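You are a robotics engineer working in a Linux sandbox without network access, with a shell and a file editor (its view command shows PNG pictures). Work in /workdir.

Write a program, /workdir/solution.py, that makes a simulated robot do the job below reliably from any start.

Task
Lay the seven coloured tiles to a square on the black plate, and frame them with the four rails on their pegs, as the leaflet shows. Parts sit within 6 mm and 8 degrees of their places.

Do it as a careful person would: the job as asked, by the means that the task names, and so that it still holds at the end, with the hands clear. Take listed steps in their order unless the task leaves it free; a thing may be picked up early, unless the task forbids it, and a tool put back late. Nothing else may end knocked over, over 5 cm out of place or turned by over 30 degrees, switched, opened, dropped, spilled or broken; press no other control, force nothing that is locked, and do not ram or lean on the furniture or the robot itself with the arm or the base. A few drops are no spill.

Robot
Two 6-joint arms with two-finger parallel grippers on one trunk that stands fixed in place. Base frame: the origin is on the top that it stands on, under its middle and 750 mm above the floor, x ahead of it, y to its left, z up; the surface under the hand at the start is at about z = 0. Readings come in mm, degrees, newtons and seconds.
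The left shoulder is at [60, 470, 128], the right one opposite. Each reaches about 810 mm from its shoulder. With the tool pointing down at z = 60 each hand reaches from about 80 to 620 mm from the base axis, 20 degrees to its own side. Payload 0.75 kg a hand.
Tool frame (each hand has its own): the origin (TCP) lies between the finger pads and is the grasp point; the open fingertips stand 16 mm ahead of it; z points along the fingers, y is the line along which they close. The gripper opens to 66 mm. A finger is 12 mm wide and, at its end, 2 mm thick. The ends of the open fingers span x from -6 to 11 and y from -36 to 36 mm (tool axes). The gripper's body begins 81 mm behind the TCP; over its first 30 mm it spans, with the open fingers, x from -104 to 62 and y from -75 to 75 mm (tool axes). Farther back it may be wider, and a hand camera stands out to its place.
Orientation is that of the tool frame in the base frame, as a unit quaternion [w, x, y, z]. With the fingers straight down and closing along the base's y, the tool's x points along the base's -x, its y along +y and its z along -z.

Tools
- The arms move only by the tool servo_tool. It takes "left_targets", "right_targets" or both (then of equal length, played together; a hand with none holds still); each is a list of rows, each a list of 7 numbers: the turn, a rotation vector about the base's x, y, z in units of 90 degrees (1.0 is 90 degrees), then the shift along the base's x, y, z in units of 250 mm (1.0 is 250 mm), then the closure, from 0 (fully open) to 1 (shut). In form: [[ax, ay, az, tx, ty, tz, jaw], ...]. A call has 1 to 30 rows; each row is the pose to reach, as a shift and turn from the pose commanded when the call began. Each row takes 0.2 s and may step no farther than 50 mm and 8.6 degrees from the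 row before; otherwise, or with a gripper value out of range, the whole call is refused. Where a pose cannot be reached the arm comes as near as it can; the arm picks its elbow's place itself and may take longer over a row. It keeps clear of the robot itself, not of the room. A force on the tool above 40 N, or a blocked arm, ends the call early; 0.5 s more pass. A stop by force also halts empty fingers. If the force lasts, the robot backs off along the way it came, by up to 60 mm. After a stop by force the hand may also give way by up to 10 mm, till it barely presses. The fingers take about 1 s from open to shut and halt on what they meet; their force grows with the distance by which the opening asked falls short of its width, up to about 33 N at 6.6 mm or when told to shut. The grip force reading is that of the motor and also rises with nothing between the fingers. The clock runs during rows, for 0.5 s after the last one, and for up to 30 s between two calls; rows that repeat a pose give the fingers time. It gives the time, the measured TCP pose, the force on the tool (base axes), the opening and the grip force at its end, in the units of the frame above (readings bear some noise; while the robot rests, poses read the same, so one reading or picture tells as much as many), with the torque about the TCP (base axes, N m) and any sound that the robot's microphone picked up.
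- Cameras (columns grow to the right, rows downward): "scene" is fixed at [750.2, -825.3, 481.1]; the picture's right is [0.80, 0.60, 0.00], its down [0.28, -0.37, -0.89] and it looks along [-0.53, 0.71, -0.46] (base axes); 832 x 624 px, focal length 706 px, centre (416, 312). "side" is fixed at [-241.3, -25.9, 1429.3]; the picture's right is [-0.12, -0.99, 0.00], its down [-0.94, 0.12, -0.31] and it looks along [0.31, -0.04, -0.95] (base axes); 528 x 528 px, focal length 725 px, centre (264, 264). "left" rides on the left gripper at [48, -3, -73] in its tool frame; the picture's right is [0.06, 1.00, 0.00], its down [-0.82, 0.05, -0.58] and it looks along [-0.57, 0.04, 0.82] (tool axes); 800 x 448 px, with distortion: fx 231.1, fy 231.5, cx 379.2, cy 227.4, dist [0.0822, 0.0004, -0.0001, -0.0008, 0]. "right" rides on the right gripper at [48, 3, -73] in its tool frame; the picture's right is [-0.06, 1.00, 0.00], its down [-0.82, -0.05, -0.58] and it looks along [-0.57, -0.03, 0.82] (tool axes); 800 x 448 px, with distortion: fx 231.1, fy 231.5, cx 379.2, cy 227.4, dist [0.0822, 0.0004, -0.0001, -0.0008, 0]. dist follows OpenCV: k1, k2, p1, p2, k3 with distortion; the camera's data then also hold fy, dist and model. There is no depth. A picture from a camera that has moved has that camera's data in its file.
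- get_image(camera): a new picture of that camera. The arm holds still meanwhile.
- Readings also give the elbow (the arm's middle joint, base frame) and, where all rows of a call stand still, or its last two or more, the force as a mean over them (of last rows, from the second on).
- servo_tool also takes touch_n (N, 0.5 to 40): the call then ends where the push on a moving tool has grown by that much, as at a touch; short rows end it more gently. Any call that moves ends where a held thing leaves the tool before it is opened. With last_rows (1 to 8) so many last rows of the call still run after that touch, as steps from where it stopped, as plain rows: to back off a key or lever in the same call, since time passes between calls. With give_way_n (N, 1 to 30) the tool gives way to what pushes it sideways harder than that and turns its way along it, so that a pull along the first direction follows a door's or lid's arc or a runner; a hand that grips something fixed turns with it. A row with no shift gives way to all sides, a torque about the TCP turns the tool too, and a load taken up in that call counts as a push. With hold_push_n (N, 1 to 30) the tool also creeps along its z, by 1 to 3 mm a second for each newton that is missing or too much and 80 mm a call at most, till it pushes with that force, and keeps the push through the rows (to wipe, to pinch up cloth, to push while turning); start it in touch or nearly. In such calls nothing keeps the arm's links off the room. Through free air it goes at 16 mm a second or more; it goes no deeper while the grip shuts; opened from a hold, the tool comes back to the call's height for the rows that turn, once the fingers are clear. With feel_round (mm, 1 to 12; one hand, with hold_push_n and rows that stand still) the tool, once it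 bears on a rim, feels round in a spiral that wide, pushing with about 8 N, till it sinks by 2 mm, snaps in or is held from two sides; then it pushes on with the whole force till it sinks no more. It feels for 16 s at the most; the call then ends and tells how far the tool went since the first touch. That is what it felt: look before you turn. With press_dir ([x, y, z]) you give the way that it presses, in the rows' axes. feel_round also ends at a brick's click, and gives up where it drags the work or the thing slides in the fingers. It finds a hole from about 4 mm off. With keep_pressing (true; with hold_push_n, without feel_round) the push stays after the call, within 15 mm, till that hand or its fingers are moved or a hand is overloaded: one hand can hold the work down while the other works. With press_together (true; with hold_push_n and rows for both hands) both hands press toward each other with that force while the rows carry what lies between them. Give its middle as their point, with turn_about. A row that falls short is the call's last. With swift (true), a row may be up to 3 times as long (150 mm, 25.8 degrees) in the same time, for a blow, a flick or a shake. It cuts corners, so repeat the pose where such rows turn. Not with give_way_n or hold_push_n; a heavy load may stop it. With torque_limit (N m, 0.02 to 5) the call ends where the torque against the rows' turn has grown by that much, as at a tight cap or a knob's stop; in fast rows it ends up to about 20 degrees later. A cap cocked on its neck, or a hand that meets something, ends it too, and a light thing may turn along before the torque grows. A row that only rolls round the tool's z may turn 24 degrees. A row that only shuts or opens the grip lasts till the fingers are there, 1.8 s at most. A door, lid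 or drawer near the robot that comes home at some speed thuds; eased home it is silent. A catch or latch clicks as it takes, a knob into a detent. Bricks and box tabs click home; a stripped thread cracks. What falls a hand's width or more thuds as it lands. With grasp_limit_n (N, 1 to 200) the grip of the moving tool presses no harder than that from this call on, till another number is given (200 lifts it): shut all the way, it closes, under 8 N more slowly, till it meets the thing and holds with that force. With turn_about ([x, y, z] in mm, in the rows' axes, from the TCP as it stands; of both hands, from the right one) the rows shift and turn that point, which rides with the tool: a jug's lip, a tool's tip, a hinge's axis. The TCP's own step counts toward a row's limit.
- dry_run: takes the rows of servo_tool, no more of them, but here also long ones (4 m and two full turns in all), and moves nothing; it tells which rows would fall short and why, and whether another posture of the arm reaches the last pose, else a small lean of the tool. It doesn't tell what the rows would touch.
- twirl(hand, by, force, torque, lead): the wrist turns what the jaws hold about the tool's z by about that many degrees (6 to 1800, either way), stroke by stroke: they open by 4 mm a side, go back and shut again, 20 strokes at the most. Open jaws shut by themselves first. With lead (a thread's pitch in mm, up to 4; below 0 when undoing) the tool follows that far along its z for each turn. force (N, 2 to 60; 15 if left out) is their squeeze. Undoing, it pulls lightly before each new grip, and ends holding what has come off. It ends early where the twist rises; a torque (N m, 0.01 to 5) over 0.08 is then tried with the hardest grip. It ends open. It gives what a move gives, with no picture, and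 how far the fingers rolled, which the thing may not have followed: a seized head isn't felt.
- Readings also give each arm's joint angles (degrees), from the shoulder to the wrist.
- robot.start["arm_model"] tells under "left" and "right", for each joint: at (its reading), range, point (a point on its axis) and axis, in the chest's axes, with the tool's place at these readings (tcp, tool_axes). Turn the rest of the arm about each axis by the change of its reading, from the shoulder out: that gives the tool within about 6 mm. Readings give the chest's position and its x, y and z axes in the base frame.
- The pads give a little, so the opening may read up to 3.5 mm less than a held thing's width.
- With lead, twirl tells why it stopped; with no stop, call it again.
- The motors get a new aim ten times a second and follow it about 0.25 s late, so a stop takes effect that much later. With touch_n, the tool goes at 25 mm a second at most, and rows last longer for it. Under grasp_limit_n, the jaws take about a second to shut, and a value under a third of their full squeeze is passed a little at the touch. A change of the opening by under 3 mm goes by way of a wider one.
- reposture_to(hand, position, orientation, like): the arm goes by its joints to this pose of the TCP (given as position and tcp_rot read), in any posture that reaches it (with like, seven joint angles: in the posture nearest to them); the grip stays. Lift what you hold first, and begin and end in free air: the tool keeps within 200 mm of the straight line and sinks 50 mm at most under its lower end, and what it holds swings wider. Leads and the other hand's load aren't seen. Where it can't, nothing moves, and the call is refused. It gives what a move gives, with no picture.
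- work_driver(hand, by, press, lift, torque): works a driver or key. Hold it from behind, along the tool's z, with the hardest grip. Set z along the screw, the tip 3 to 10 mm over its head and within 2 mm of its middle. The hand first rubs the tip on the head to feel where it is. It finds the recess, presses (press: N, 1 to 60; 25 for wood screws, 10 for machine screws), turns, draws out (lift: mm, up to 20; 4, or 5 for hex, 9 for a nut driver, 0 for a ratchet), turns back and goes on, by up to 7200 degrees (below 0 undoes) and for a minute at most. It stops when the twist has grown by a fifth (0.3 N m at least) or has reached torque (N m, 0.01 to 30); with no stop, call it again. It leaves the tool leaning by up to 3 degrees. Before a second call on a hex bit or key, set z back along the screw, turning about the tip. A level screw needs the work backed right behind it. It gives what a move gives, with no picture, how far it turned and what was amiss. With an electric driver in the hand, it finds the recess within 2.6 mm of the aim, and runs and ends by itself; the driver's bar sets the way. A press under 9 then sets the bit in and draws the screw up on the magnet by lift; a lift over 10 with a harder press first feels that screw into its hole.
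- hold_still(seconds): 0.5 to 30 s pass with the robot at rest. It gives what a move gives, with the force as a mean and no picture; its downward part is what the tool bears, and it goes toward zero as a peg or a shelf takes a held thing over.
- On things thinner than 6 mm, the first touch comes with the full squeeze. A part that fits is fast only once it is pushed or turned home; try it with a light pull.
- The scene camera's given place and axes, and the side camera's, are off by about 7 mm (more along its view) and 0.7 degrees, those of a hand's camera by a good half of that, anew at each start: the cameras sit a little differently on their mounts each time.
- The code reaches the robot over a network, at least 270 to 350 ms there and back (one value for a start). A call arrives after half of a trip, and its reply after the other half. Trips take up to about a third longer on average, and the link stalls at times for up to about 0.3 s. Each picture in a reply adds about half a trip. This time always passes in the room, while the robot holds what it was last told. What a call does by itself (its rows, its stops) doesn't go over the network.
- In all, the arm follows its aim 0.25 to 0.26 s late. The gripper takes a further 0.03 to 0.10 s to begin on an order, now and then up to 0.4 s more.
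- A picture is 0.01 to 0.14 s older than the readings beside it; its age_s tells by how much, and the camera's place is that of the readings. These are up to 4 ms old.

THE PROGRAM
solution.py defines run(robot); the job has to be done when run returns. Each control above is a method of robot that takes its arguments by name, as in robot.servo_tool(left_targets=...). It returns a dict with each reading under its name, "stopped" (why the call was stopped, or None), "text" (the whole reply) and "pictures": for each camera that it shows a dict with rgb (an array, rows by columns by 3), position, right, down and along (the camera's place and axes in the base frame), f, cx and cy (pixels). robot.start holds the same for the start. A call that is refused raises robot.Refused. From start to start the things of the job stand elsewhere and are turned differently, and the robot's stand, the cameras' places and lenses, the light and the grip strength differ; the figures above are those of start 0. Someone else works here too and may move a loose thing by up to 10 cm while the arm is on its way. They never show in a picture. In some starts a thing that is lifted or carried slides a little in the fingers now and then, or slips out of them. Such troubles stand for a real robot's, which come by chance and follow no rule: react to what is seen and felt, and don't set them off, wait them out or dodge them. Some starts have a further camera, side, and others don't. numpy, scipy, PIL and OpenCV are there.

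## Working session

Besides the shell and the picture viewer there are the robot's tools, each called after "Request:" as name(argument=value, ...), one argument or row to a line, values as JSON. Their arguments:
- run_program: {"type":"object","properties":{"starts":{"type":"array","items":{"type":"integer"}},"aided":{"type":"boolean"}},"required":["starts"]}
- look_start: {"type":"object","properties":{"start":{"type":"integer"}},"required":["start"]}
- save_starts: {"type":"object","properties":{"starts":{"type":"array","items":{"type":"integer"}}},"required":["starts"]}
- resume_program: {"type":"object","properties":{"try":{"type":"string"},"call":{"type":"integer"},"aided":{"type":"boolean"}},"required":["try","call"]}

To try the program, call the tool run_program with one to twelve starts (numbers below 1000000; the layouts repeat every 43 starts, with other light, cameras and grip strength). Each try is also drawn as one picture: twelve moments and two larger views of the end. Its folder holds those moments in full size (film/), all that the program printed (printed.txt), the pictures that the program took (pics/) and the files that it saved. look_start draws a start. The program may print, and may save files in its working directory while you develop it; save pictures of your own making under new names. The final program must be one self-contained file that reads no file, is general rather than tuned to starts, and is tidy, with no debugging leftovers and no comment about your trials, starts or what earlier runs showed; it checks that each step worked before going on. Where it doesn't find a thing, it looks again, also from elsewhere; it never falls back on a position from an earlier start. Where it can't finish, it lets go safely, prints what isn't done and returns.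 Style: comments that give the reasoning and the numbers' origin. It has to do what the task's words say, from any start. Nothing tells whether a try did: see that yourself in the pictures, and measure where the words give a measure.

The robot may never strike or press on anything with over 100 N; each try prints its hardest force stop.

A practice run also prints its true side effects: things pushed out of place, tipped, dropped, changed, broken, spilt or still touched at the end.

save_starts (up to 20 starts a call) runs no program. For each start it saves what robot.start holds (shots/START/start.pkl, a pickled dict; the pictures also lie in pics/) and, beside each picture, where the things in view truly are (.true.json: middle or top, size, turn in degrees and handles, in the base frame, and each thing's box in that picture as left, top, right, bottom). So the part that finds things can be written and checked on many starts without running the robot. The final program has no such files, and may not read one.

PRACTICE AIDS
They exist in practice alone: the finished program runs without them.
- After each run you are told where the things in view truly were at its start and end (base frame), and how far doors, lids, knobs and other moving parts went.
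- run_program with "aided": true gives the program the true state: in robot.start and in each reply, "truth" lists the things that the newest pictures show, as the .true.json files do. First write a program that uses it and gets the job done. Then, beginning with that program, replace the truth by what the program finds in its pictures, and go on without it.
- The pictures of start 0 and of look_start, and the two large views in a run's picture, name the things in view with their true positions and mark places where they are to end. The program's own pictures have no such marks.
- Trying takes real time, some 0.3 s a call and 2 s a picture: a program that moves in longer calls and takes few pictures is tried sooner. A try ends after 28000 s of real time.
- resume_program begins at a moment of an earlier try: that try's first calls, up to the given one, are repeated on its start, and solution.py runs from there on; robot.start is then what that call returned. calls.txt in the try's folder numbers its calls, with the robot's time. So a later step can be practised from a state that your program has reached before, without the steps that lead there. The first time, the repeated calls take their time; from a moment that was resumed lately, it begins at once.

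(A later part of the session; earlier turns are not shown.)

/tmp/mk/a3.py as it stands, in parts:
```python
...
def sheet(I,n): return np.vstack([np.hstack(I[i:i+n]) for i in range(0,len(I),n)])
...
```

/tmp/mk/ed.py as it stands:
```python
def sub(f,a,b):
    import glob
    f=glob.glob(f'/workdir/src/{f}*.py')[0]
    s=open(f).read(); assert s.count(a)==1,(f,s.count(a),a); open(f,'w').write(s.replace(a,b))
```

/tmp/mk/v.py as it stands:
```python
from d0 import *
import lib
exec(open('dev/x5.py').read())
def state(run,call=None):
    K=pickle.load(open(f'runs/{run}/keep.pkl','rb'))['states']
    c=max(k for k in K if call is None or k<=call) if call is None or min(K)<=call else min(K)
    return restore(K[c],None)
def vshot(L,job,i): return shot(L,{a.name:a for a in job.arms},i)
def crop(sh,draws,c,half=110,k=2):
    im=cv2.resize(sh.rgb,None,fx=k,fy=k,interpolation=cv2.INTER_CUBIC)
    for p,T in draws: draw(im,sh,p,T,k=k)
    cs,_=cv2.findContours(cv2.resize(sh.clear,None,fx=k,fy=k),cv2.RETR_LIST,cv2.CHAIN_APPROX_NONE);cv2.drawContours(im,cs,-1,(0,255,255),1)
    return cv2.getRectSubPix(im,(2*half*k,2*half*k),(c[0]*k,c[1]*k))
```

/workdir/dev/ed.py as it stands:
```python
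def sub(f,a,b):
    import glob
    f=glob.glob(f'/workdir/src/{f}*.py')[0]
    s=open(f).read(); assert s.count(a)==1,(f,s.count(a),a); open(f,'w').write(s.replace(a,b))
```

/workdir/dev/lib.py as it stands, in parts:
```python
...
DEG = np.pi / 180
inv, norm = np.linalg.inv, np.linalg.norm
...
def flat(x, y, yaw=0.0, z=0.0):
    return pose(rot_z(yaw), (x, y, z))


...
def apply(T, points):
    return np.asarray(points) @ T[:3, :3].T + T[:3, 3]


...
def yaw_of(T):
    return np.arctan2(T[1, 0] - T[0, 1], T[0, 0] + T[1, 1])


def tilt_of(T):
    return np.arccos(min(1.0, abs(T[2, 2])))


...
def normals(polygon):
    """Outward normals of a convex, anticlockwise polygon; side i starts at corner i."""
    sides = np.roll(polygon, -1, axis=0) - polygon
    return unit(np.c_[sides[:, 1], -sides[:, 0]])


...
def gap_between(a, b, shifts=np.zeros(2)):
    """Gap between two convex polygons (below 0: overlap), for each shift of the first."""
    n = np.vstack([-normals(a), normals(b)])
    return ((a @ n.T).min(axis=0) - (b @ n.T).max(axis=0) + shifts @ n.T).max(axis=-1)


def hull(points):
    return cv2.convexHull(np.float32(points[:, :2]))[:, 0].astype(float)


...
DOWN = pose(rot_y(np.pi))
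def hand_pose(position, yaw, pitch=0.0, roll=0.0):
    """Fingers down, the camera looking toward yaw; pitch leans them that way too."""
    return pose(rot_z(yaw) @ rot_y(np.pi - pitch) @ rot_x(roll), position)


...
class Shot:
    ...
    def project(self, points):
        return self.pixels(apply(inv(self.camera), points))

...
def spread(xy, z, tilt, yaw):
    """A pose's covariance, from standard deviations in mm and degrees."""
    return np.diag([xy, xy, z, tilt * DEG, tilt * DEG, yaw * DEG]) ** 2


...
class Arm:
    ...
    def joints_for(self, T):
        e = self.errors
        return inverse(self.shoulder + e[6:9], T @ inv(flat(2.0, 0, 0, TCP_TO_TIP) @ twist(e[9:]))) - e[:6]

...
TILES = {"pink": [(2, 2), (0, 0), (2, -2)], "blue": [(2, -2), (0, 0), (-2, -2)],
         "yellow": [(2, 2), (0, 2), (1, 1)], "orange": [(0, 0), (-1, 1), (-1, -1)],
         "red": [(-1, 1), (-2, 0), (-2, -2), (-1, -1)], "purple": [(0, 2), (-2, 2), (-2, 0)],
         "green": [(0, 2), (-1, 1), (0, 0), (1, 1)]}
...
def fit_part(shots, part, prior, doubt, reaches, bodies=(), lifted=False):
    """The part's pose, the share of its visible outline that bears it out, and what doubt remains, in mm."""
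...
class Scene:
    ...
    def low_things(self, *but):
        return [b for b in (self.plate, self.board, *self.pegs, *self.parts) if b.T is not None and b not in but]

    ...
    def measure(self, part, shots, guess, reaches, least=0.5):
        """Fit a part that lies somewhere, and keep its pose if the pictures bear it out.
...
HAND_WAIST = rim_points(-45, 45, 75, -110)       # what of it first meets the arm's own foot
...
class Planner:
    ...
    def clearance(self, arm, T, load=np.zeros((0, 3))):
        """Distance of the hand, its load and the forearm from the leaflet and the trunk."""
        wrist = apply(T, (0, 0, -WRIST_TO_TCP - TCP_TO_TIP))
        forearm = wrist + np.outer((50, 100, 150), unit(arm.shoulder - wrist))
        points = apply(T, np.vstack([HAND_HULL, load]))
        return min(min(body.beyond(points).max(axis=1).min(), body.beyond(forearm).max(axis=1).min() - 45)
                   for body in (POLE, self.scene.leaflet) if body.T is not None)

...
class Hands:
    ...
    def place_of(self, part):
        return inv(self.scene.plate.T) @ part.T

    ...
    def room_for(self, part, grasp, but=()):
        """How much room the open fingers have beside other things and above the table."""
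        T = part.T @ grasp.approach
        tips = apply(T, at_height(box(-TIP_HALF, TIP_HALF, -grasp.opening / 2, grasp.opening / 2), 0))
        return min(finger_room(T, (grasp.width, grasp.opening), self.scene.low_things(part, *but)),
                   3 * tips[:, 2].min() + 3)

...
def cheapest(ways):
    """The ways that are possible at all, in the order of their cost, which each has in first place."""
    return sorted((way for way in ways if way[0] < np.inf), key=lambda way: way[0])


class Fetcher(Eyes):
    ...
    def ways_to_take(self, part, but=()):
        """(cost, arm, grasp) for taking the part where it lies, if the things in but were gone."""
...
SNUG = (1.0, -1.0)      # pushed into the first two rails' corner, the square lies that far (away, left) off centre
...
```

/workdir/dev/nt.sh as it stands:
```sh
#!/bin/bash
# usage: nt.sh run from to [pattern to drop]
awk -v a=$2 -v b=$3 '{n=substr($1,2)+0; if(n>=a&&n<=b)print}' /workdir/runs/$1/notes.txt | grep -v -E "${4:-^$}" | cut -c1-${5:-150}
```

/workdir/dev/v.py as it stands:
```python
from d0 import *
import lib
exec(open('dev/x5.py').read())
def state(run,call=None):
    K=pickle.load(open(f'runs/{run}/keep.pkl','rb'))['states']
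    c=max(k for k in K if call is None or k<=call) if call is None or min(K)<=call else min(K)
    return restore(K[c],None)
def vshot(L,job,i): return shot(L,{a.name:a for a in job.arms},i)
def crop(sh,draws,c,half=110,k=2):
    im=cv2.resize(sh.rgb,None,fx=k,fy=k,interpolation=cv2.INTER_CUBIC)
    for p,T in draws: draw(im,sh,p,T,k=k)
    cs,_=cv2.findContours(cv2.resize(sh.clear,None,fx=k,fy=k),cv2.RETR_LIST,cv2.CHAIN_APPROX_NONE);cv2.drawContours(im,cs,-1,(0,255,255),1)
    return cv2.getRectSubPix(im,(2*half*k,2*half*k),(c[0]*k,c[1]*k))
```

```bash
cd /workdir && cat > /tmp/e.py <<'E'
import sys; sys.path.insert(0,'dev')
from ed import sub
sub('p6','''            rated.append((fit[1] + 0.03, fit))
        if max(''','''            rated.append((fit[1] + 0.03, fit))
        elif tilt_of(guess) > 4 * DEG:      # a slant that was seen before is not given up for one that does no better
            fit = fit_part(shots, part, guess, spread(4, 4, 1, 3), reaches, self.parts)
            rated.append((fit[1] - 0.06, fit))
        if max(''')
sub('p8','''self.scene.measure(part, [shot], part.T, (9, 6, 4, 2, 2), least=0.7)''','''self.scene.measure(part, [shot], part.T, (9, 6, 4, 2, 2), least=0.85 if part.is_rail else 0.7)''')
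E
python3 /tmp/e.py; ./build.sh dev/x5.py; cat dev/rp.py; dev/nt.sh 030_start134 520 900 "move|rehearse|  laid|plate" 170 | head -60
```

```text
# replay get_to_know on logged pictures
from lay import *
import lib,time
class Replay:
    def __init__(s,L): s.L=L;s.start=L[0][2];s.i=0
    def nxt(s): return next(i for i in range(s.i+1,len(s.L)) if s.L[i][0]=='get_image')
    def servo_tool(s,**k):
        return dict(next(s.L[j][2] for j in range(s.nxt(),0,-1) if s.L[j][0]=='servo_tool'),stopped=None)
    def get_image(s,camera):
        s.i=s.nxt();e=s.L[s.i];assert e[1]['camera']==camera
        return dict(e[2],pictures={camera:pic(e)})
class J(Job):
    def move(s,arm,T): arm.read(arm.robot.servo_tool())
    def touch_plate(s,arm): pass
lib.keep=lambda *a:None
if __name__=='__main__':
  if '-v' not in sys.argv: lib.note=lambda *a:None
  for run in [a for a in sys.argv[1:] if a!='-v']:
    L=log(run);job=J(Replay(L));t=time.time();job.get_to_know();sc=job.scene
    th,P,rails=layout(int(run.split('start')[1])%43);off=sc.plate.T[:2,3]-th['frame plate'][0]['centre'][:2];o=[]
    for p in sc.parts:
        if p.T is None: o.append(p.name+' MISSING');continue
        m=p.middle[:2]-off
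        d=min(norm(m-T[:2,3]) for T in ([r[0] for r in rails] if p.is_rail else [P[k] for k in P if len(TILES[k])==len(TILES[p.name]) and abs(norm(Part(k).outline,axis=1).max()-norm(p.outline,axis=1).max())<1]))
        if d>5 or tilt_of(p.T)>3*DEG: o.append(f"{p.name} d{d:.0f} z{p.middle[2]:.0f} tilt{tilt_of(p.T)/DEG:.0f}")
    print(run,'%.0fs'%(time.time()-t),off,*o,'| true rail tilts',[r[1] for r in rails],sep='  ',flush=True)
[521]   measure pink [371.59 -78.77  14.52] -0.47 tilt 0.06 0.92 0.23 [0.63 0.92 0.92 0.95]
[521]   measure blue [ 328.93 -120.81   14.51] -0.89 tilt 0.03 0.96 0.21 [0.66 0.96 0.96 0.99]
[521]   measure yellow [361.97 -24.62  14.38] -1.05 tilt 0.03 0.92 0.39 [0.63 0.92 0.92 0.95]
[521]   measure orange [309.18 -77.2   14.65] -0.84 tilt 0.03 0.98 0.25 [0.68 0.98 0.98 1.01]
[521]   measure red [282.43 -92.91  14.79] 179.1 tilt 0.04 0.86 0.17 [0.55 0.86 0.86 0.89]
[521]   measure purple [288.83 -34.95  14.5 ] -0.98 tilt 0.06 0.95 0.18 [0.68 0.95 0.95 0.98]
[521]   measure green [331.06 -45.74  14.18] -0.83 tilt 0.06 1.0 0.27 [0.7  1.   1.   1.03]
[521]   measure rail [402.14 -68.81  14.17] -90.74 tilt 0.03 1.0 0.28 [0.7  1.   1.   1.03]
[521]   measure rail [ 336.16 -150.74   14.43] 179.33 tilt 0.04 0.9 0.15 [0.6  0.9  0.9  0.93]
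[521]   inspected pink [ 0.93 -1.19  0.52  0.17] 0.06 False
[521]   inspected blue [ 1.4  -1.04  0.51 -0.26] 0.03 False
[521]   inspected yellow [ 1.37 -0.49  0.38 -0.41] 0.03 False
[521]   inspected orange [ 2.51 -0.32  0.65 -0.2 ] 0.03 False
[521]   inspected red [ 2.59 -0.33  0.79 -0.26] 0.04 False
[521]   inspected purple [ 3.01 -0.96  0.5  -0.35] 0.06 False
[521]   inspected green [ 2.7  -0.62  0.18 -0.2 ] 0.06 False
[521]   inspected rail [ 0.63 -0.    0.17 -0.11] 0.03 False
[521]   inspected rail [-0.14 -0.15  0.43 -0.03] 0.04 False
[521] overhang [0.51, 0.72, -0.87, -2.99]
[521] KEPT
[522] fetch rail right 0.13 0.0
[524]   measure rail [  84.94 -241.96    0.62] 108.28 tilt 0.07 0.94 0.18 [0.68 0.46 0.17 0.15 0.94 0.94]
[526]   measure rail [  84.82 -242.22    0.67] 108.29 tilt 0.07 0.9 0.15 [0.62 0.08 0.43 0.11 0.9  0.9 ]
[528]   land [-1.23 -0.09 -0.54] force [-0.4 -1.7  1. ]
[530]   closed 16.8 18.0
[532]   held rail [ 0.06 -0.07  0.89  0.03  0.38  0.09] 0.85 0.85 gap 16.8
[534]   held rail [-0.43 -0.01  1.43  0.    0.42  0.01] 0.94 0.94 gap 16.8
[536]   held rail [-0.44 -0.01  1.45  0.03  0.44  0.05] 0.94 0.94 gap 16.8
[539]   entry [0. 0.] [-0.77  0.59  0.31] [-0.6 -1.6  0. ]
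[540]   seat 3.0 [0.51 2.91 8.41] [ 1.   3.5 14. ]
[542]   held rail [-0.34 -0.05  1.58  0.03 -0.04 -0.12] 1.0 1.0 gap 16.8
[545]   entry [0. 0.] [-1.18  1.08  1.67] [-0.7 -2.9 -1.6]
[547]   held rail [-0.36 -0.05  1.56  0.03 -0.04 -0.11] 1.0 1.0 gap 16.8
[551]   entry [0. 0.] [-0.3   0.3   1.37] [-3.8 -5.8 -1.4]
[552]   seat 3.0 [ 0.11 -0.23  1.83] [0.7 2.7 2.7]
[553]   seat -2.0 [0.39 0.3  0.4 ] [0.9 0.9 8.6]
[554]   held rail [-0.35 -0.04  1.54  0.03 -0.13 -0.1 ] 1.0 1.0 gap 16.8
[554]   seated [0.37 0.33 0.5  0.12] 0.22
[555]   release 4.0 tips [-8.78 73.58 20.13]
[556]   released 25.9 tips [-8.26 73.92 20.22]
[562]   measure pink [371.41 -78.7   14.62] -0.42 tilt 0.07 0.93 0.23 [0.62 0.92 0.93 0.96]
[562]   measure blue [ 328.84 -120.78   14.53] -0.78 tilt 0.03 0.96 0.21 [0.66 0.96 0.96 0.99]
[562]   measure yellow [361.71 -24.67  14.47] -1.15 tilt 0.03 0.92 0.4 [0.62 0.92 0.92 0.95]
[562]   measure orange [309.15 -77.21  14.71] -0.92 tilt 0.03 0.99 0.24 [0.68 0.98 0.98 1.02]
[562]   measure red [282.39 -92.93  14.76] 179.08 tilt 0.02 0.86 0.18 [0.55 0.86 0.86 0.89]
[562]   measure purple [288.7  -35.07  14.59] -0.97 tilt 0.05 0.93 0.19 [0.68 0.93 0.93 0.96]
[562]   measure green [330.93 -45.79  14.23] -0.79 tilt 0.07 1.0 0.27 [0.7  1.   1.   1.03]
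[562]   measure rail [401.98 -68.67  14.24] -90.69 tilt 0.02 1.0 0.26 [0.7  1.   1.   1.03]
[562]   measure rail [ 336.14 -150.64   14.46] 179.36 tilt 0.07 0.95 0.12 [0.65 0.95 0.95 0.98]
[562]   measure rail [320.06  -3.34  14.72] 179.31 tilt 0.05 0.93 0.31 [0.63 0.93 0.93 0.96]
[562]   inspected pink [ 0.74 -1.13  0.62  0.22] 0.07 False
[562]   inspected blue [ 1.32 -1.01  0.53 -0.14] 0.03 False
[562]   inspected yellow [ 1.11 -0.54  0.47 -0.51] 0.03 False
[562]   inspected orange [ 2.47 -0.33  0.71 -0.28] 0.03 False
[562]   inspected red [ 2.56 -0.35  0.76 -0.28] 0.02 False
[562]   inspected purple [ 2.89 -1.09  0.59 -0.33] 0.05 False
[562]   inspected green [ 2.57 -0.67  0.23 -0.15] 0.07 False
[562]   inspected rail [ 0.47  0.15  0.24 -0.05] 0.02 False
[562]   inspected rail [-0.16 -0.05  0.46 -0.01] 0.07 False
[562]   inspected rail [ 0.33  0.26  0.72 -0.05] 0.05 False
```

```bash
cd /workdir && dev/nt.sh 030_start134 563 900 "rehearse|  laid|plate|inspected|measure (pink|blue|yellow|orange|red|purple|green)" 170 | head -40; grep -n "route\|TROUBLE" runs/030_start134/notes.txt | cut -c1-200; cat dev/w.py
```

```text
[563] move right [ 408.89 -350.19   85.  ] 0.0 1 miss [-1.33 -0.39  0.67] None
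[565] move right [ 513.89 -455.19   85.  ] 90.0 1 miss [ 0.2   0.93 -1.53] None
[566]   measure rail [ 516.31 -346.83    4.53] 166.51 tilt 5.34 0.99 1.28 [0.93 0.51 0.58 0.62 0.93 0.3  0.3 ]
[566]   measure rail [ 513.68 -346.17    6.65] 166.95 tilt 6.43 0.96 0.85 [0.9  0.32 0.63 0.59 0.9  0.19 0.19]
[566] Traceback (most recent call last):
[566] real 1441.24 cpu 87.95
427:[305] route [ 52.71 335.67 -94.83] [28. 28. 28.]
428:[305] TROUBLE no clear way for the left hand
from v import *
lib.note=lambda *a:None
job=state(sys.argv[1],int(sys.argv[2]));p=job.scene.tiles[sys.argv[3]]
for c,arm,g in job.ways_to_take(p)[:int(sys.argv[4])]:
    T=p.T@g.approach
    print(round(c,1),arm.name,'g',round(g.cost,1),'w',round(g.width),T[:3,3],'yaw',round(yaw_of(T@DOWN)/DEG),'axis',T[:3,2],'r',round(norm(T[:2,3]-arm.shoulder[:2])),'waist',round(norm(apply(T,HAND_WAIST)[:, :2] - arm.shoulder[:2], axis=1).min()),arm.joints_for(T)/DEG)
```

View /workdir/shots/5/pics/000_scene.png

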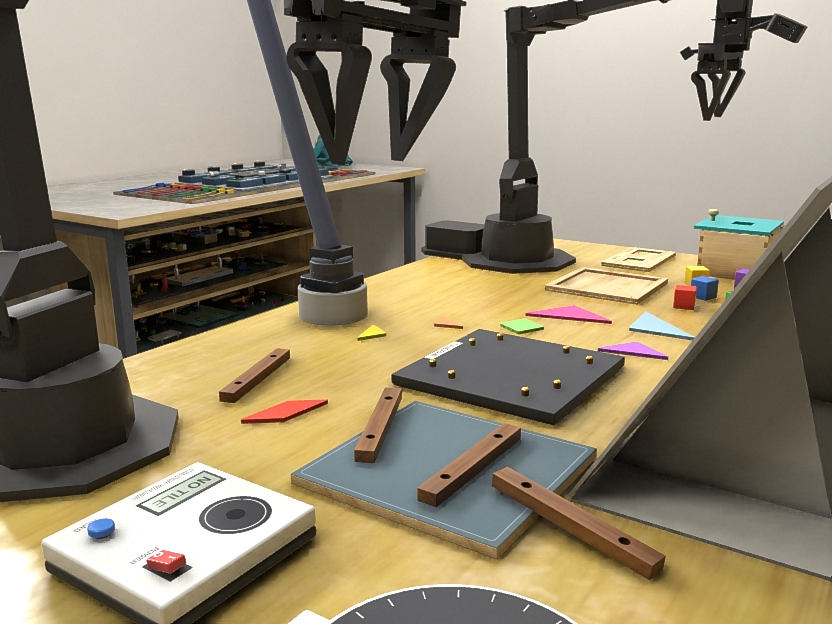

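```bash
cd /workdir && cat > dev/w.py <<'E'
from v import *
lib.note=lambda *a:None
job=state(sys.argv[1],int(sys.argv[2]));n=sys.argv[3];p=job.scene.tiles[n] if n in TILES else job.scene.rails[int(n)]
print([ (q.name,q.middle,round(tilt_of(q.T)/DEG)) for q in job.scene.parts if q.T is not None and not q.laid])
for c,arm,g in job.ways_to_take(p)[:int(sys.argv[4])]:
    T=p.T@g.approach
    print(round(c,1),arm.name,'g',round(g.cost,1),'w',round(g.width),T[:3,3],'yaw',round(yaw_of(T@DOWN)/DEG),'axis',T[:3,2],'r',round(norm(T[:2,3]-arm.shoulder[:2])),'waist',round(norm(apply(T,HAND_WAIST)[:, :2] - arm.shoulder[:2], axis=1).min()),'clear',round(job.planner.clearance(arm,T)),'room',round(job.room_for(p,g),1),arm.joints_for(T)/DEG)
E
for k in 0 1 2 3; do python3 dev/w.py 030_start134 562 $k 4 | tail -n 5; done 2>&1 | cut -c1-200 | tail -22; dev/nt.sh 030_start134 290 310 "rehearse|  laid|plate|inspected|measure" 170
```

```text
[('rail', array([ 513.89, -350.19,   15.17]), 6)]
0.0 right g 0.0 w 18 [401.98 -68.67  21.24] yaw 89 axis [ 0. -0. -1.] r 527 waist 446 clear 63 room 4.7 [ 49.77  39.8   66.01   1.84  71.55 -40.  ]
0.3 right g 0.0 w 18 [401.98 -68.67  21.24] yaw -91 axis [ 0. -0. -1.] r 527 waist 446 clear 63 room 4.7 [ 49.3   39.01  67.45   1.9   71.22 139.51]
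1.0 right g 1.0 w 18 [402.22 -48.67  21.24] yaw 89 axis [ 0. -0. -1.] r 543 waist 462 clear 63 room 4.7 [ 51.12  43.4   59.38   1.83  74.59 -38.65]
1.0 right g 1.0 w 18 [401.74 -88.66  21.24] yaw 89 axis [ 0. -0. -1.] r 512 waist 430 clear 63 room 4.7 [ 48.34  36.58  71.86   1.84  68.93 -41.43]
[('rail', array([ 513.89, -350.19,   15.17]), 6)]
0.0 right g 0.0 w 18 [ 336.14 -150.64   21.46] yaw -1 axis [-0.  0. -1.] r 422 waist 336 clear 104 room 5.7 [48.81 20.71 99.13  1.76 57.77 49.04]
0.1 right g 0.0 w 18 [ 336.14 -150.64   21.46] yaw 179 axis [-0.  0. -1.] r 422 waist 336 clear 142 room 5.7 [  49.3    20.01  100.27    2.13   57.27 -130.66]
1.0 right g 1.0 w 18 [ 356.14 -150.86   21.44] yaw -1 axis [-0.  0. -1.] r 435 waist 350 clear 87 room 5.6 [46.81 22.88 95.56  1.76 59.16 47.04]
1.0 right g 1.0 w 18 [ 316.14 -150.41   21.48] yaw -1 axis [-0.  0. -1.] r 410 waist 323 clear 122 room 5.8 [ 50.93  18.66 102.44   1.76  56.51  51.16]
[('rail', array([ 513.89, -350.19,   15.17]), 6)]
6.0 right g 1.0 w 18 [ 513.91 -350.53   16.11] yaw -14 axis [-0.01  0.34 -0.94] r 469 waist 394 clear 10 room 20.0 [ 5.51 28.85 89.36 24.23 60.1   8.62]
6.7 right g 3.5 w 18 [ 475.35 -341.05   21.1 ] yaw 167 axis [ 0.1  -0.04 -0.99] r 435 waist 350 clear 15 room 20.0 [  19.29   19.3   101.87   -3.15   51.58 -145.23]
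6.8 right g 2.0 w 18 [ 533.28 -355.1    14.16] yaw -14 axis [-0.01  0.34 -0.94] r 487 waist 413 clear 11 room 20.0 [ 4.75 32.27 83.73 23.78 62.4   8.85]
7.1 right g 2.0 w 18 [ 494.54 -345.95   18.06] yaw -14 axis [-0.01  0.34 -0.94] r 452 waist 375 clear 9 room 4.6 [ 6.34 25.56 94.63 24.69 57.99  8.51]
[('rail', array([ 513.89, -350.19,   15.17]), 6)]
0.0 left g 0.0 w 18 [320.05  -3.34  21.72] yaw -1 axis [ 0. -0. -1.] r 540 waist 453 clear 121 room 6.3 [-59.89  42.55  60.57  -1.73  76.91 -59.74]
0.0 right g 0.0 w 18 [320.05  -3.34  21.72] yaw -1 axis [ 0. -0. -1.] r 534 waist 447 clear 121 room 6.3 [60.67 41.26 63.24  1.69 73.07 60.93]
0.0 left g 0.0 w 18 [320.05  -3.34  21.72] yaw 179 axis [ 0. -0. -1.] r 540 waist 453 clear 157 room 6.3 [-60.44  41.57  62.39  -1.86  75.78 119.74]
0.0 right g 0.0 w 18 [320.05  -3.34  21.72] yaw 179 axis [ 0. -0. -1.] r 534 waist 447 clear 157 room 6.3 [  61.14   40.46   64.71    1.99   72.28 -118.68]
[295] move right [ 270. -440.  210.] 45.0 1 miss [-0.67 -1.46  3.88] None
[297] rake yellow left 3.7 25.0 [-32.84   8.8    3.  ] [ 67.61 -18.12   0.  ]
[298] move left [ 66.83 -33.34  58.  ] -15.0 2 miss [-0.62  1.92 -2.91] None
[303]   land [0.51 1.48 0.57] force [ 0.  -0.4 -0.4]
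[304]   raked [ 66.21 -20.43   1.64] [ 67.61 -18.12   0.  ] [-4.8 12.   4.1] None
[305] route [ 52.71 335.67 -94.83] [28. 28. 28.]
[305] TROUBLE no clear way for the left hand
[308] move left [298.1 -25.  105. ] -60.0 1 miss [2.37 1.05 2.3 ] None
[310] move left [270. 440. 210.] -45.0 1 miss [-5.09  0.44 -3.41] None
```

```bash
cd /workdir && for r in runs/030_*; do echo -n "$r: "; grep "\] nudge" $r/notes.txt | awk '{printf "%s%s ", substr($3,1,2),$4}' | cut -c1-200; echo; done; grep -E "\] nudge|staging|TROUBLE|fetch" runs/030_start153/notes.txt | head -60 | cut -c1-140 | tail -42
```

```text
runs/030_start130: pi0 pi1 bl1 pi0 ye1 ye1 or0 or1 pu0 ye0 pu1 ye0 re1 

runs/030_start131: pi0 pi0 bl1 pi0 bl1 

runs/030_start132: pi0 pi1 pi1 bl1 pi0 bl1 or0 pu0 re3 pu1 ye0 

runs/030_start134: pi0 pi1 bl1 pi0 pu0 ye0 re3 pu1 

runs/030_start136: pi0 pi1 pi1 bl1 pi0 ye1 or0 or1 pu2 pu0 pu1 ye0 re1 pu1 ye0 

runs/030_start142: pi0 pi1 bl1 pi0 pu1 pu0 re1 ye0 

runs/030_start147: pi0 bl1 pi0 ye1 pu0 pu1 re1 ye0 re1 ye0 re1 re1 

runs/030_start148: pi0 bl1 pi0 or1 or0 or1 or0 pu2 pu0 pu1 ye0 ye0 re1 re1 ye0 

runs/030_start150: 
runs/030_start152: pi0 bl1 pi0 or0 or1 ye1 

runs/030_start153: pi0 bl1 pi0 ye1 ye0 ye1 or1 or0 or1 or0 

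runs/030_start163: pi0 pi1 bl1 pi0 pi0 bl1 ye0 or0 or1 ye1 ye1 pu2 ye1 pu1 ye0 re3 pu1 ye0 gr3 pu0 

[217] nudge pink 0 left 0.14 1.2 at 0.0 from [0.65 3.29 0.5  0.23]
[231] fetch yellow left 0.0 0.0
[243]   staging 1.2 [-4.  -1.5] room 4.29 2.49 0.27
[243]   staging 3.55 [-1.   -1.75] room 3.49 2.49 0.28
[243]   staging 6.35 [0. 0.] room 2.79 4.56 0.32
[245]   staging 1.2 [-4.25 -1.5 ] room 4.29 2.47 0.29
[245]   staging 3.83 [-1.   -1.75] room 3.75 2.46 0.29
[245]   staging 6.63 [0. 0.] room 2.79 4.5 0.33
[255] nudge yellow 1 left 0.46 0.0 at 0.0 from [-5.24  1.35  0.82 -0.  ]
[270] nudge yellow 0 left 3.08 0.0 at 9.0 from [-2.9   3.98  0.78  0.5 ]
[285] nudge yellow 1 left 0.53 0.6 at 0.0 from [-2.98 -0.86  0.86  0.26]
[299] fetch orange left 0.43 0.0
[311]   staging 1.2 [-2.75  2.75] room 6.99 2.41 0.26
[311]   staging 2.84 [0. 0.] room 3.11 2.26 0.18
[311]   staging 5.64 [0. 0.] room 3.11 20.0 0.28
[313]   staging 1.2 [-0.5  4. ] room 6.29 2.45 0.26
[313]   staging 2.93 [-2.5  2.5] room 6.64 2.55 0.32
[313]   staging 5.73 [0. 0.] room 3.1 20.0 0.29
[323] nudge orange 1 left 0.29 0.0 at 1.5 from [-4.26  5.57  0.76 -0.6 ]
[337] nudge orange 0 left 0.57 0.0 at 1.5 from [-3.52  5.58  0.69 -0.54]
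[351] nudge orange 1 left 0.43 0.6 at 1.5 from [-6.83  2.27  0.79 -0.81]
[367] nudge orange 0 left 0.49 0.6 at 0.0 from [-1.87  2.38  0.64 -0.05]
[381] fetch red right 1.23 0.35
[394]   staging 1.2 [-9.25 14.  ] room 2.48 3.51 0.9
[394]   staging 6.09 [-3.75 13.75] room 2.44 2.64 1.02
[394]   staging 8.89 [-3.75 13.75] room 2.44 20.0 1.16
[396]   staging 1.2 [-9. 14.] room 2.42 4.32 0.9
[396]   staging 5.56 [-3.25 13.5 ] room 2.41 4.99 0.98
[396]   staging 8.36 [-3.25 13.5 ] room 2.41 20.0 1.12
[407] TROUBLE the red tile left the proper place
[415] fetch red left 1.5 1.5
[427]   staging 1.2 [-9. 14.] room 2.41 4.83 0.9
[427]   staging 4.47 [-3.25 13.75] room 2.52 5.02 0.93
[427]   staging 7.27 [-3.25 13.75] room 2.52 20.0 1.07
[429]   staging 1.2 [-9. 14.] room 2.42 4.8 0.9
[429]   staging 4.55 [-3.25 13.5 ] room 2.37 5.1 0.93
[429]   staging 7.35 [-3.25 13.5 ] room 2.37 20.0 1.07
[440] TROUBLE the red tile left the proper place
[448] fetch red left 1.5 1.5
[460]   staging 1.2 [-9. 14.] room 2.41 4.69 0.9
[460]   staging 4.72 [-3.25 13.75] room 2.51 5.02 0.94
[460]   staging 7.52 [-3.25 13.75] room 2.51 20.0 1.08
```

```bash
cd /workdir && cat > /tmp/e.py <<'E'
import sys; sys.path.insert(0,'dev')
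from ed import sub
sub('pb','''                if out.max() > tolerance and out.mean() > 0:
                    found.append((-out.max(), part, goal, i))
        return [way[1:] for way in cheapest(found)]
''','''                if out.max() > tolerance and out.mean() > 0:
                    found.append((-out.max(), part, goal if shift == SNUG else self.way_point(part, goal, n), i))
        return [way[1:] for way in cheapest(found)]

    def way_point(self, part, goal, n):
        """Where to push the side with the normal n, so that one more push on another side reaches the goal.

        Pushes at an obtuse angle partly undo each other: the first goes that much farther, if there is room.
        """
        error = (inv(goal) @ self.place_of(part))[:2, 3]
        others = self.scene.low_things(part, self.scene.plate, self.scene.board)
        for m in part.normals[:-2]:
            if -0.9 < m @ n < -0.1:
                first, second = np.linalg.solve(np.c_[n, m][:2], error)
                T = goal @ flat(*second * m[:2])
                there = hull(apply(self.scene.plate.T @ T, part.corners))
                if 0 < first < 24 and second > 0 and min(gap_between(there, body.footprint) for body in others) > 1:
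                    return T
        return goal
''')
sub('p9','np.hypot(x, y) < 17 and','np.hypot(x, y) < 26 and')
sub('p7','''        ways = [[B]]
''','''        def upright(T):
            return hand_pose(T[:3, 3], yaw_of(T @ DOWN))

        # A leaning hand swings its wrist about as it turns, which may be out of reach.
        ways = [[B], [upright(A), B], [upright(B), B], [upright(A), upright(B), B]]
''')
sub('pa','''                         for back in range(12, 100, 2))''','''                         for back in range(12, 200, 2))''')
E
python3 /tmp/e.py; sed -n 1,181p src/p3_arm.py
```

```text
# ---------------------------------------------------------------------- arms

OPEN = 66.0
# Friction lets a joint rest this far short of its command, with the wrist 500 mm out.
JOINT_PLAY = np.array([0.16, 1.0, 0.54, 0.24, 0.29, 0.22]) * DEG
STROKE = 35.0       # a descent this long, slowing down, ends within about 0.6 mm of where it last did



class Arm:
    """One arm, driven in terms of the true pose of its fingertips."""

    def __init__(self, robot, name):
        self.robot, self.name = robot, name
        self.side = 1 if name == "left" else -1
        self.shoulder = np.array([60.0, 470.0 * self.side, 128.0])
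        self.mount = flat(-2.0, 0, 0, -TCP_TO_TIP - 1.5) @ tool_camera(self.side)
        self.tint = np.ones(3)          # the camera's colour cast
        self.errors = np.zeros(15)      # 6 joint zeros, 3 of the foot's place, 6 of the tip's pose
        self.bias = np.zeros(6)         # joint angles behind the camera's pose, less those read
        self.heading = np.zeros(6)      # each joint's last direction
        self.read(robot.start)
        self.command = forward(self.shoulder, self.q + self.lead(self.q))
        self.jaw = 1 - min(self.gap / OPEN, 1.0)

    def read(self, reply):
        w, *xyz = reply[self.name + "_tcp_rot"]
        tcp = pose(Rotation.from_quat([*xyz, w]).as_matrix(), reply[self.name + "_position"])
        self.q = inverse(self.shoulder, tcp) + self.bias
        self.gap = reply[self.name + "_finger_gap"]
        self.force = np.array(reply[self.name + "_wrist_force"])

    def hand_at(self, q, errors=None):
        e = self.errors if errors is None else errors
        return forward(self.shoulder + e[6:9], q + e[:6]) @ flat(2.0, 0, 0, TCP_TO_TIP) @ twist(e[9:])

    @property
    def hand(self):
        return self.hand_at(self.q)

    def joints_for(self, T):
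        e = self.errors
        return inverse(self.shoulder + e[6:9], T @ inv(flat(2.0, 0, 0, TCP_TO_TIP) @ twist(e[9:]))) - e[:6]

    def reaches(self, T):
        q = self.joints_for(T)
        return bool(np.all(q > JOINT_LOW) and np.all(q < JOINT_HIGH))

    def bearing(self, point):
        return np.arctan2(*(point[:2] - self.shoulder[:2])[::-1])

    def lead(self, q):
        """How far each joint's command has to be ahead: its sag under gravity and its friction."""
        lever = ((rot_y(q[1]) @ UPPER_ARM)[0] + FOREARM * np.sin(q[1] + q[2])) / 500
        sag = np.array([0, -1.14 * lever, -0.27 * np.sin(q[1] + q[2]), 0, 0, 0]) * DEG
        return sag + self.heading * JOINT_PLAY * (1, max(1.2 * lever - 0.2, 0.3), 1, 1, 1, 1)

    def rows(self, poses):
        return [[*map(float, turn_of(T[:3, :3] @ self.command[:3, :3].T) / (90 * DEG)),
                 *map(float, (T[:3, 3] - self.command[:3, 3]) / 250), float(self.jaw)] for T in poses]

    def send(self, targets, **options):
        """Command TCP poses, cut into rows of a legal length. Returns why it stopped, if it did."""
        poses, last = [], self.command
        for T in targets:
            shift, swing = T[:3, 3] - last[:3, 3], turn_of(T[:3, :3] @ last[:3, :3].T)
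            count = int(max(norm(shift) / 49, norm(swing) / (8.4 * DEG))) + 1
            poses += [pose(turn(swing * k) @ last[:3, :3], last[:3, 3] + shift * k)
                      for k in np.arange(1, count + 1) / count]
            last = T
        for i in range(0, len(poses), 20):      # 20 rows turn by less than 180 degrees
            reply = self.robot.servo_tool(**{self.name + "_targets": self.rows(poses[i:i + 20])}, **options)
            self.command = poses[i:i + 20][-1]
            self.read(reply)
            if reply["stopped"]:
                self.heading = np.zeros(6)
                self.settle(1.0)
                return reply["stopped"]
        return None

    def settle(self, trust):
        """Rows count from a command that is never reported: infer it from where the arm rests."""
        inferred = forward(self.shoulder, self.q + self.lead(self.q))
        self.command = self.command @ twist(trust * twist_of(inv(self.command) @ inferred))

    def follow(self, path, trust=1.0, rest=False, **options):
        """Go through joint angles; trust says how much of the final miss is taken as lasting.

        While its command stays ahead, the arm creeps on by 1 to 3 mm, most of all when the
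        jaws move. With rest, the command comes back to where the joints are free of strain.
        """
        targets, before = [], self.q
        for q in path:
            self.heading = np.clip(self.heading + (q - before) / (0.15 * DEG), -1, 1)
            aim = q + self.lead(q)
            aim[2] = max(aim[2], JOINT_LOW[2] - 5 * DEG)
            targets.append(forward(self.shoulder, aim))
            before = q
        if rest:
            self.heading = np.zeros(6)
            targets.append(forward(self.shoulder, before + self.lead(before)))
        stopped = self.send(targets, **options)
        self.settle(trust)
        return stopped

    def line(self, A, B, step):
        """Poses along the straight line from A to B, turning the way that the wrist can."""
        def split(T):
            yaw, bearing = yaw_of(T @ DOWN), self.bearing(T[:3, 3])
            return np.r_[T[:3, 3], bearing + wrap(yaw - bearing), turn_of((rot_z(yaw) @ DOWN[:3, :3]).T @ T[:3, :3])]
        a, b = split(A), split(B)
        count = int(max(norm((b - a)[:3]) / step, norm((b - a)[3:]) / (7 * DEG))) + 1
        return [pose(rot_z(v[3]) @ DOWN[:3, :3] @ turn(v[4:]), v[:3]) for v in np.linspace(a, b, count + 1)[1:]]

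    def go(self, *poses, step=35.0, **options):
        path = sum((self.line(A, B, step) for A, B in zip((self.hand,) + poses, poses)), [])
        return self.follow([self.joints_for(T) for T in path], **options)

    def rise(self, height):
        """Back out along the fingers, gently, since they may be close beside something; then straight up."""
        out = [self.hand @ flat(0, 0, 0, -d) for d in (3.5, 11)]
        up = [raised(out[1], k * max(height - 11, 0)) for k in (0.45, 1)]
        return self.follow([self.joints_for(T) for T in out + up], trust=0.5)

    def relax(self):
        """Stay where the hand is, without pressing on whatever it touches."""
        self.follow([], trust=0.0, rest=True)

    def land(self, T, trust, slant=np.zeros(3)):
        """Come down on T, with every joint arriving from the same side each time. Returns the miss.

        slant is how far to the side the hand still is, for each millimetre of height.
        """
        q = self.joints_for(T)
        # Shoulder and elbow both have to move well, else one of them sticks.
        change = q - self.joints_for(raised(T, 5))
        share = np.clip(change[2] / change[1], 0.5, 2)
        back = (forward(self.shoulder, q - 0.01 * np.array([0, 1, share, 0, -1 - share, 0]))
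                - forward(self.shoulder, q))[:3, 3]
        back = max((STROKE * (back / back[2] + k * slant) for k in (1, 1.4, 0.7)),
                   key=lambda back: min(*abs(q - self.joints_for(moved(T, back)))[1:3], 1.2 * DEG))
        down = [self.joints_for(moved(T, k * back)) for k in (1, 0.74, 0.5, 0.3, 0.15, 0.06, 0)]
        aside = np.array([1, 0, 0, 1.5, 0, 1.5]) * DEG
        hand = self.hand
        climb = T[2, 3] + STROKE - hand[2, 3]
        up = [self.joints_for(raised(hand, k * climb)) for k in ((0.2, 0.6, 1) if climb > 22 else ())]
        stopped = self.follow(up + [down[0] - aside, down[0] - aside / 2] + down, trust, rest=True)
        if stopped:
            raise Trouble(f"the {self.name} hand was stopped on its way down: {stopped}")
        return self.hand[:3, 3] - T[:3, 3]

    def aim_gap(self, gap):
        """The opening to ask for in the rows to come."""
        self.jaw = float(np.clip(1 - gap / OPEN, 0, 1))

    def set_gap(self, gap):
        self.aim_gap(gap)
        self.send([self.command])

    def lengthen(self, length):
        """Take the fingertips as that much farther out; the camera stays where it is."""
        self.errors[11] += length
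        self.mount = flat(0, 0, 0, -length) @ self.mount

    def would_reach(self, way, poses):
        """The robot's own word on whether, coming by that way, it reaches the poses without meeting itself."""
        rows = self.rows([forward(self.shoulder, self.joints_for(T)) for T in way + poses])
        text = self.robot.dry_run(**{self.name + "_targets": rows})["text"]
        short = text.partition("fall short")[2].partition("(")[0].replace(",", " ").split()
        return not any(word.isdigit() and int(word) > len(way) for word in short)

    def look(self):
        picture = self.robot.get_image(camera=self.name)["pictures"][self.name]
        u, _, v = np.linalg.svd(np.array([picture["right"], picture["down"], picture["along"]]).T)
        q = inverse(self.shoulder, pose(u @ v, picture["position"]) @ inv(tool_camera(self.side)))
        # The picture's pose is steadier than the readings, and has a zero of its own.
        self.bias = self.bias + 0.4 * (q - self.q)
        self.q = q
        return Shot(self, picture, q)
```

```bash
cd /workdir && grep -n -E "TROUBLE|KEPT" runs/030_start131/notes.txt | cut -c1-150 | head -20; dev/nt.sh 030_start131 325 365 "  laid|plate|rehearse" 150 | head -50; grep -n "class Grid" -A48 src/p4_plate.py src/p2_camera.py src/p1_geometry.py | cut -d- -f3- | head -60
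```

```text
74:[68] KEPT
138:[123] KEPT
185:[159] KEPT
186:[159] KEPT
234:[188] KEPT
287:[218] KEPT
300:[234] TROUBLE the blue tile slipped out of the fingers
323:[246] KEPT
380:[279] KEPT
475:[325] KEPT
564:[379] KEPT
565:[379] KEPT
584:[398] TROUBLE the orange tile slipped out of the fingers
778:[574] TROUBLE the orange tile is nowhere to be seen
980:[751] TROUBLE the orange tile is nowhere to be seen
1189:[928] TROUBLE the orange tile is nowhere to be seen
1392:[1105] TROUBLE the orange tile is nowhere to be seen
1594:[1281] TROUBLE the orange tile is nowhere to be seen
1795:[1458] TROUBLE the orange tile is nowhere to be seen
[325]   measure pink [376.86  26.08  14.56] -0.24 tilt 0.15 0.97 0.18 [0.67 0.97 0.97 1.  ]
[325]   measure blue [334.41 -16.29  14.58] -0.15 tilt 0.1 0.75 0.19 [0.45 0.75 0.75 0.78]
[325]   measure rail [407.14  36.24  14.66] 89.56 tilt 0.03 0.85 0.18 [0.57 0.87 0.88 0.88]
[325]   measure rail [342.32 -46.7   14.42] -0.05 tilt 0.02 0.95 0.23 [0.65 0.95 0.95 0.98]
[325]   inspected pink [ 1.06 -0.89  0.56 -0.07] 0.15 False
[325]   inspected blue [ 1.4  -0.72  0.58  0.02] 0.1 False
[325]   inspected rail [ 0.58  0.26  0.66 -0.27] 0.03 False
[325]   inspected rail [ 0.3  -0.37  0.42  0.12] 0.02 False
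[325] KEPT
[329] move left [270. 440. 210.] -45.0 1 miss [-2.4  -0.05 -0.96] None
[330] relocate yellow right 0.0 0.0 to [190.  30.   0.] 30.0
[331] move right [148.31 -33.06  57.15] 9.07 2 miss [0.31 1.96 0.92] None
[332]   measure yellow [149.33 -25.95   0.01] 9.22 tilt 0.0 1.0 0.32 [0.7 1.  1. ]
[334]   measure yellow [149.49 -26.13   0.13] 9.14 tilt 0.01 1.0 0.28 [0.7 1.  1. ]
[337]   land [ 0.45  0.34 -1.2 ] force [ 0.3 -0.3 -2.2]
[339]   closed 30.0 30.46
[341]   held yellow [ 0.2   0.42  0.65  0.01 -0.01  0.01] 1.0 1.0 gap 30.0
[342] move right [192.42  25.41  46.15] 29.99 1 miss [ 1.27 -2.45 -1.69] None
[343]   held yellow [ 0.4   0.49  0.29 -0.    0.03 -0.06] 0.94 0.94 gap 30.0
[345]   set down [ 0.38 -1.05 -0.04]
[346]   release 5.0 tips [-139.51   -3.17    2.36]
[347]   released 41.0 tips [-138.63   -3.9     2.16]
[348] fetch yellow left 0.0 0.0
[349] move right [ 270. -440.  210.] 45.0 1 miss [ 0.09 -1.41 -0.57] None
[350] move left [194.59  24.23  56.8 ] 29.53 1 miss [-0.72  2.08  1.09] None
[351]   measure yellow [191.15  26.72   0.64] 29.39 tilt 0.02 1.0 0.29 [0.7 1.  1. ]
[351]   measure purple [151.41 100.06   1.01] -87.17 tilt 0.07 1.0 0.39 [0.68 0.98 1.  ]
[353]   measure yellow [191.11  26.93   1.2 ] 29.28 tilt 0.03 1.0 0.25 [0.7 1.  1. ]
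[355]   land [-0.05  1.65 -0.85] force [ 0.1  0.8 -0.4]
[357]   closed 30.0 30.46
[359]   held yellow [-0.88  0.6   0.96  0.01  0.04 -0.05] 0.97 0.97 gap 30.0
[360] move left [365.77  77.57  59.84] -0.12 1 miss [-2.19 -1.05 -2.59] None
[361]   held yellow [-1.17  0.56  1.14 -0.    0.1  -0.11] 0.97 0.97 gap 30.0
[361]   staging 1.2 [-10.25   0.  ] room 2.82 2.49 0.57
[361]   staging 6.05 [-1.5  -2.75] room 2.43 2.41 0.46
[361]   staging 8.85 [0. 0.] room 2.8 4.51 0.44
[363]   held yellow [-1.23  0.55  1.36 -0.    0.19 -0.11] 1.0 1.0 gap 30.0
[363]   staging 1.2 [-10.  -1.] room 3.86 2.49 0.56
[363]   staging 6.27 [ 0.   -2.75] room 2.52 2.41 0.46
[363]   staging 9.07 [0. 0.] room 2.8 4.51 0.45
src/p4_plate.py:12:class Grid:
    """Square cells on a level plane; rows run along x, columns along y."""

    def __init__(self, x0, x1, y0, y1, cell):
        self.origin, self.cell = np.array([x0, y0], float), cell
        self.points = np.stack(np.meshgrid(np.arange(x0, x1, cell), np.arange(y0, y1, cell), indexing="ij"), -1)
        self.shape = self.points.shape[:2]

    def view(self, shot, z):
        """The picture as it falls on the plane at height z, and where it shows that plane."""
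        uv = shot.project(np.dstack([self.points, np.full(self.shape, z)]))
        return shot.colours(uv), shot.sees(uv)

    def mask(self, polygon):
        image = np.zeros(self.shape, np.uint8)
        corners = np.int32(np.rint((polygon - self.origin)[:, ::-1] / self.cell * 16))
        return cv2.fillConvexPoly(image, corners, 1, shift=4) > 0

    def match(self, evidence, polygon, rim, yaws):
        """Best (score, x, y, yaw) of a shape with evidence of +1 inside and -1 on a rim round it."""
        size = int((norm(polygon, axis=1).max() + 2 * rim) / self.cell) + 1
        offsets = np.stack(np.mgrid[-size:size + 1, -size:size + 1], -1) * self.cell
        best = (-np.inf, 0, 0, 0)
        for yaw in yaws:
            beyond = outside(offsets, polygon @ rot_z(yaw)[:2, :2].T)
            inner, border = beyond < 0, (beyond > 0.25 * rim) & (beyond < rim)
            kernel = np.float32(0.6 * inner / inner.sum() - 0.4 * border / border.sum())
            score = cv2.filter2D(np.float32(evidence), -1, kernel, borderType=cv2.BORDER_CONSTANT)
            i = np.unravel_index(score.argmax(), self.shape)
            best = max(best, (score[i], *self.points[i], yaw))
        return best


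def plate_like(rgb):
    """Dark and without hue; the rails' board is bluer and lighter."""
    top = rgb.max(axis=-1)
    return ramp(top, 165, 140) * ramp(np.ptp(rgb, axis=-1) / (top + 15), 0.3, 0.22)


def spot_plate(shots, laid=(), board=None):
    """The plate's rough pose, from pictures of any part of it; the laid parts count as plate, the board does not."""
    grid = Grid(80, 540, -300, 320, 5.0)
    votes, views = np.zeros(grid.shape), np.zeros(grid.shape)
    for shot in shots:
        rgb, seen = grid.view(shot, PLATE_TOP)
        votes += seen * (2 * np.max([plate_like(rgb)] + [coloured(shot, rgb, part.name) for part in laid], axis=0) - 1)
        views += seen
    evidence = votes / np.maximum(views, 1)
    if board is not None and board.T is not None:
```

```bash
cd /workdir && dev/nt.sh 030_start131 394 420 "  laid|plate|rehearse" 150 | head -30; cat > dev/k.py <<'E'
from v import *
run='030_start131';L=log(run);job=state(run,400);sc=job.scene
calls=[i for i in range(398,430) if L[i][0]=='get_image'];print(calls)
S=[vshot(L,job,i) for i in calls]
c=np.array([float(a) for a in sys.argv[1:3]])
ims=[]
for s in S[:8]:
    uv=s.project(np.r_[c,10]);ims.append(crop(s,[],uv,70,2))
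sheet(ims,4)
E

```

```text
[395]   closed 30.0 30.46
[397]   held orange [-0.62  1.25 -1.2  -0.11 -0.01  0.25] 1.0 1.0 gap 30.0
[398] move left [303.78 160.37  49.19] 179.75 1 miss [-22.07  18.53  -5.27] stopped in row 13 (left hand): the held thing left the tool; the commanded
[398] TROUBLE the orange tile slipped out of the fingers
[401] move left [317.66  27.29 105.  ] 0.0 1 miss [-0.44  1.5  -0.85] None
[404] move left [347.66  27.29 105.  ] 180.0 1 miss [-1.11 -1.24 -1.01] None
[405]   measure pink [376.87  26.08  14.56] -0.2 tilt 0.09 0.95 0.18 [0.64 0.95 0.95 0.98]
[405]   measure blue [334.46 -16.34  14.46] -0.14 tilt 0.09 0.76 0.19 [0.5  0.75 0.75 0.79]
[405]   measure yellow [364.49  81.8   14.91] 0.31 tilt 0.04 0.92 0.25 [0.65 0.91 0.94 0.95]
[405]   measure rail [407.16  36.16  14.63] 89.73 tilt 0.03 0.93 0.19 [0.62 0.9  0.91 0.96]
[405]   measure rail [342.41 -46.77  14.49] 0.0 tilt 0.01 0.98 0.23 [0.63 0.98 0.98 1.01]
[405]   inspected pink [ 1.02 -0.83  0.56 -0.07] 0.09 False
[405]   inspected blue [ 1.38 -0.68  0.46 -0.02] 0.09 False
[405]   inspected yellow [-0.81  1.52  0.91  0.44] 0.04 False
[405]   inspected rail [ 0.56  0.21  0.63 -0.15] 0.03 False
[405]   inspected rail [ 0.29 -0.36  0.49  0.13] 0.01 False
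[407] move left [266.71 178.91 130.  ] 0.0 1 miss [1.22 0.87 2.85] None
[410] move left [296.71 178.91 130.  ] 180.0 1 miss [-0.38 -1.12  0.27] None
[411]   measure green [254.07 220.27   0.26] 15.76 tilt 0.01 1.0 0.34 [0.7 1.  1. ]
[411]   measure green [253.51 220.56   0.02] 15.55 tilt 0.01 0.94 0.48 [0.64 0.94 0.94]
[412] move left [152.99 117.5   85.  ] -150.0 1 miss [-1.44  2.77  0.83] None
[414] move left [110.   161.96  85.  ] -60.0 2 miss [ 0.39 -1.03 -2.35] None
[415]   measure purple [149.47  98.46   0.88] -86.95 tilt 0.04 0.98 0.28 [0.66 0.98 0.98]
[415]   measure purple [149.93  97.16   0.75] -86.88 tilt 0.06 0.96 0.5 [0.65 0.96 0.96]
[416] move left [290. 480. 205.] -90.0 2 miss [-1.02  1.61  0.75] None
[418] move left [290. 360. 205.] -90.0 1 miss [ 1.65 -0.83  0.36] None
[420] move left [290. 240. 205.] -90.0 1 miss [ 0.66  0.8  -2.52] None
```

```bash
cd /workdir && python3 - <<'E'
import sys;sys.path.insert(0,'dev')
from v import *
run='030_start131';L=log(run);job=state(run,400)
sheet([vshot(L,job,i).rgb for i in (408,411,402,405)],2,0.8)
E
```

```text
(no output)
```

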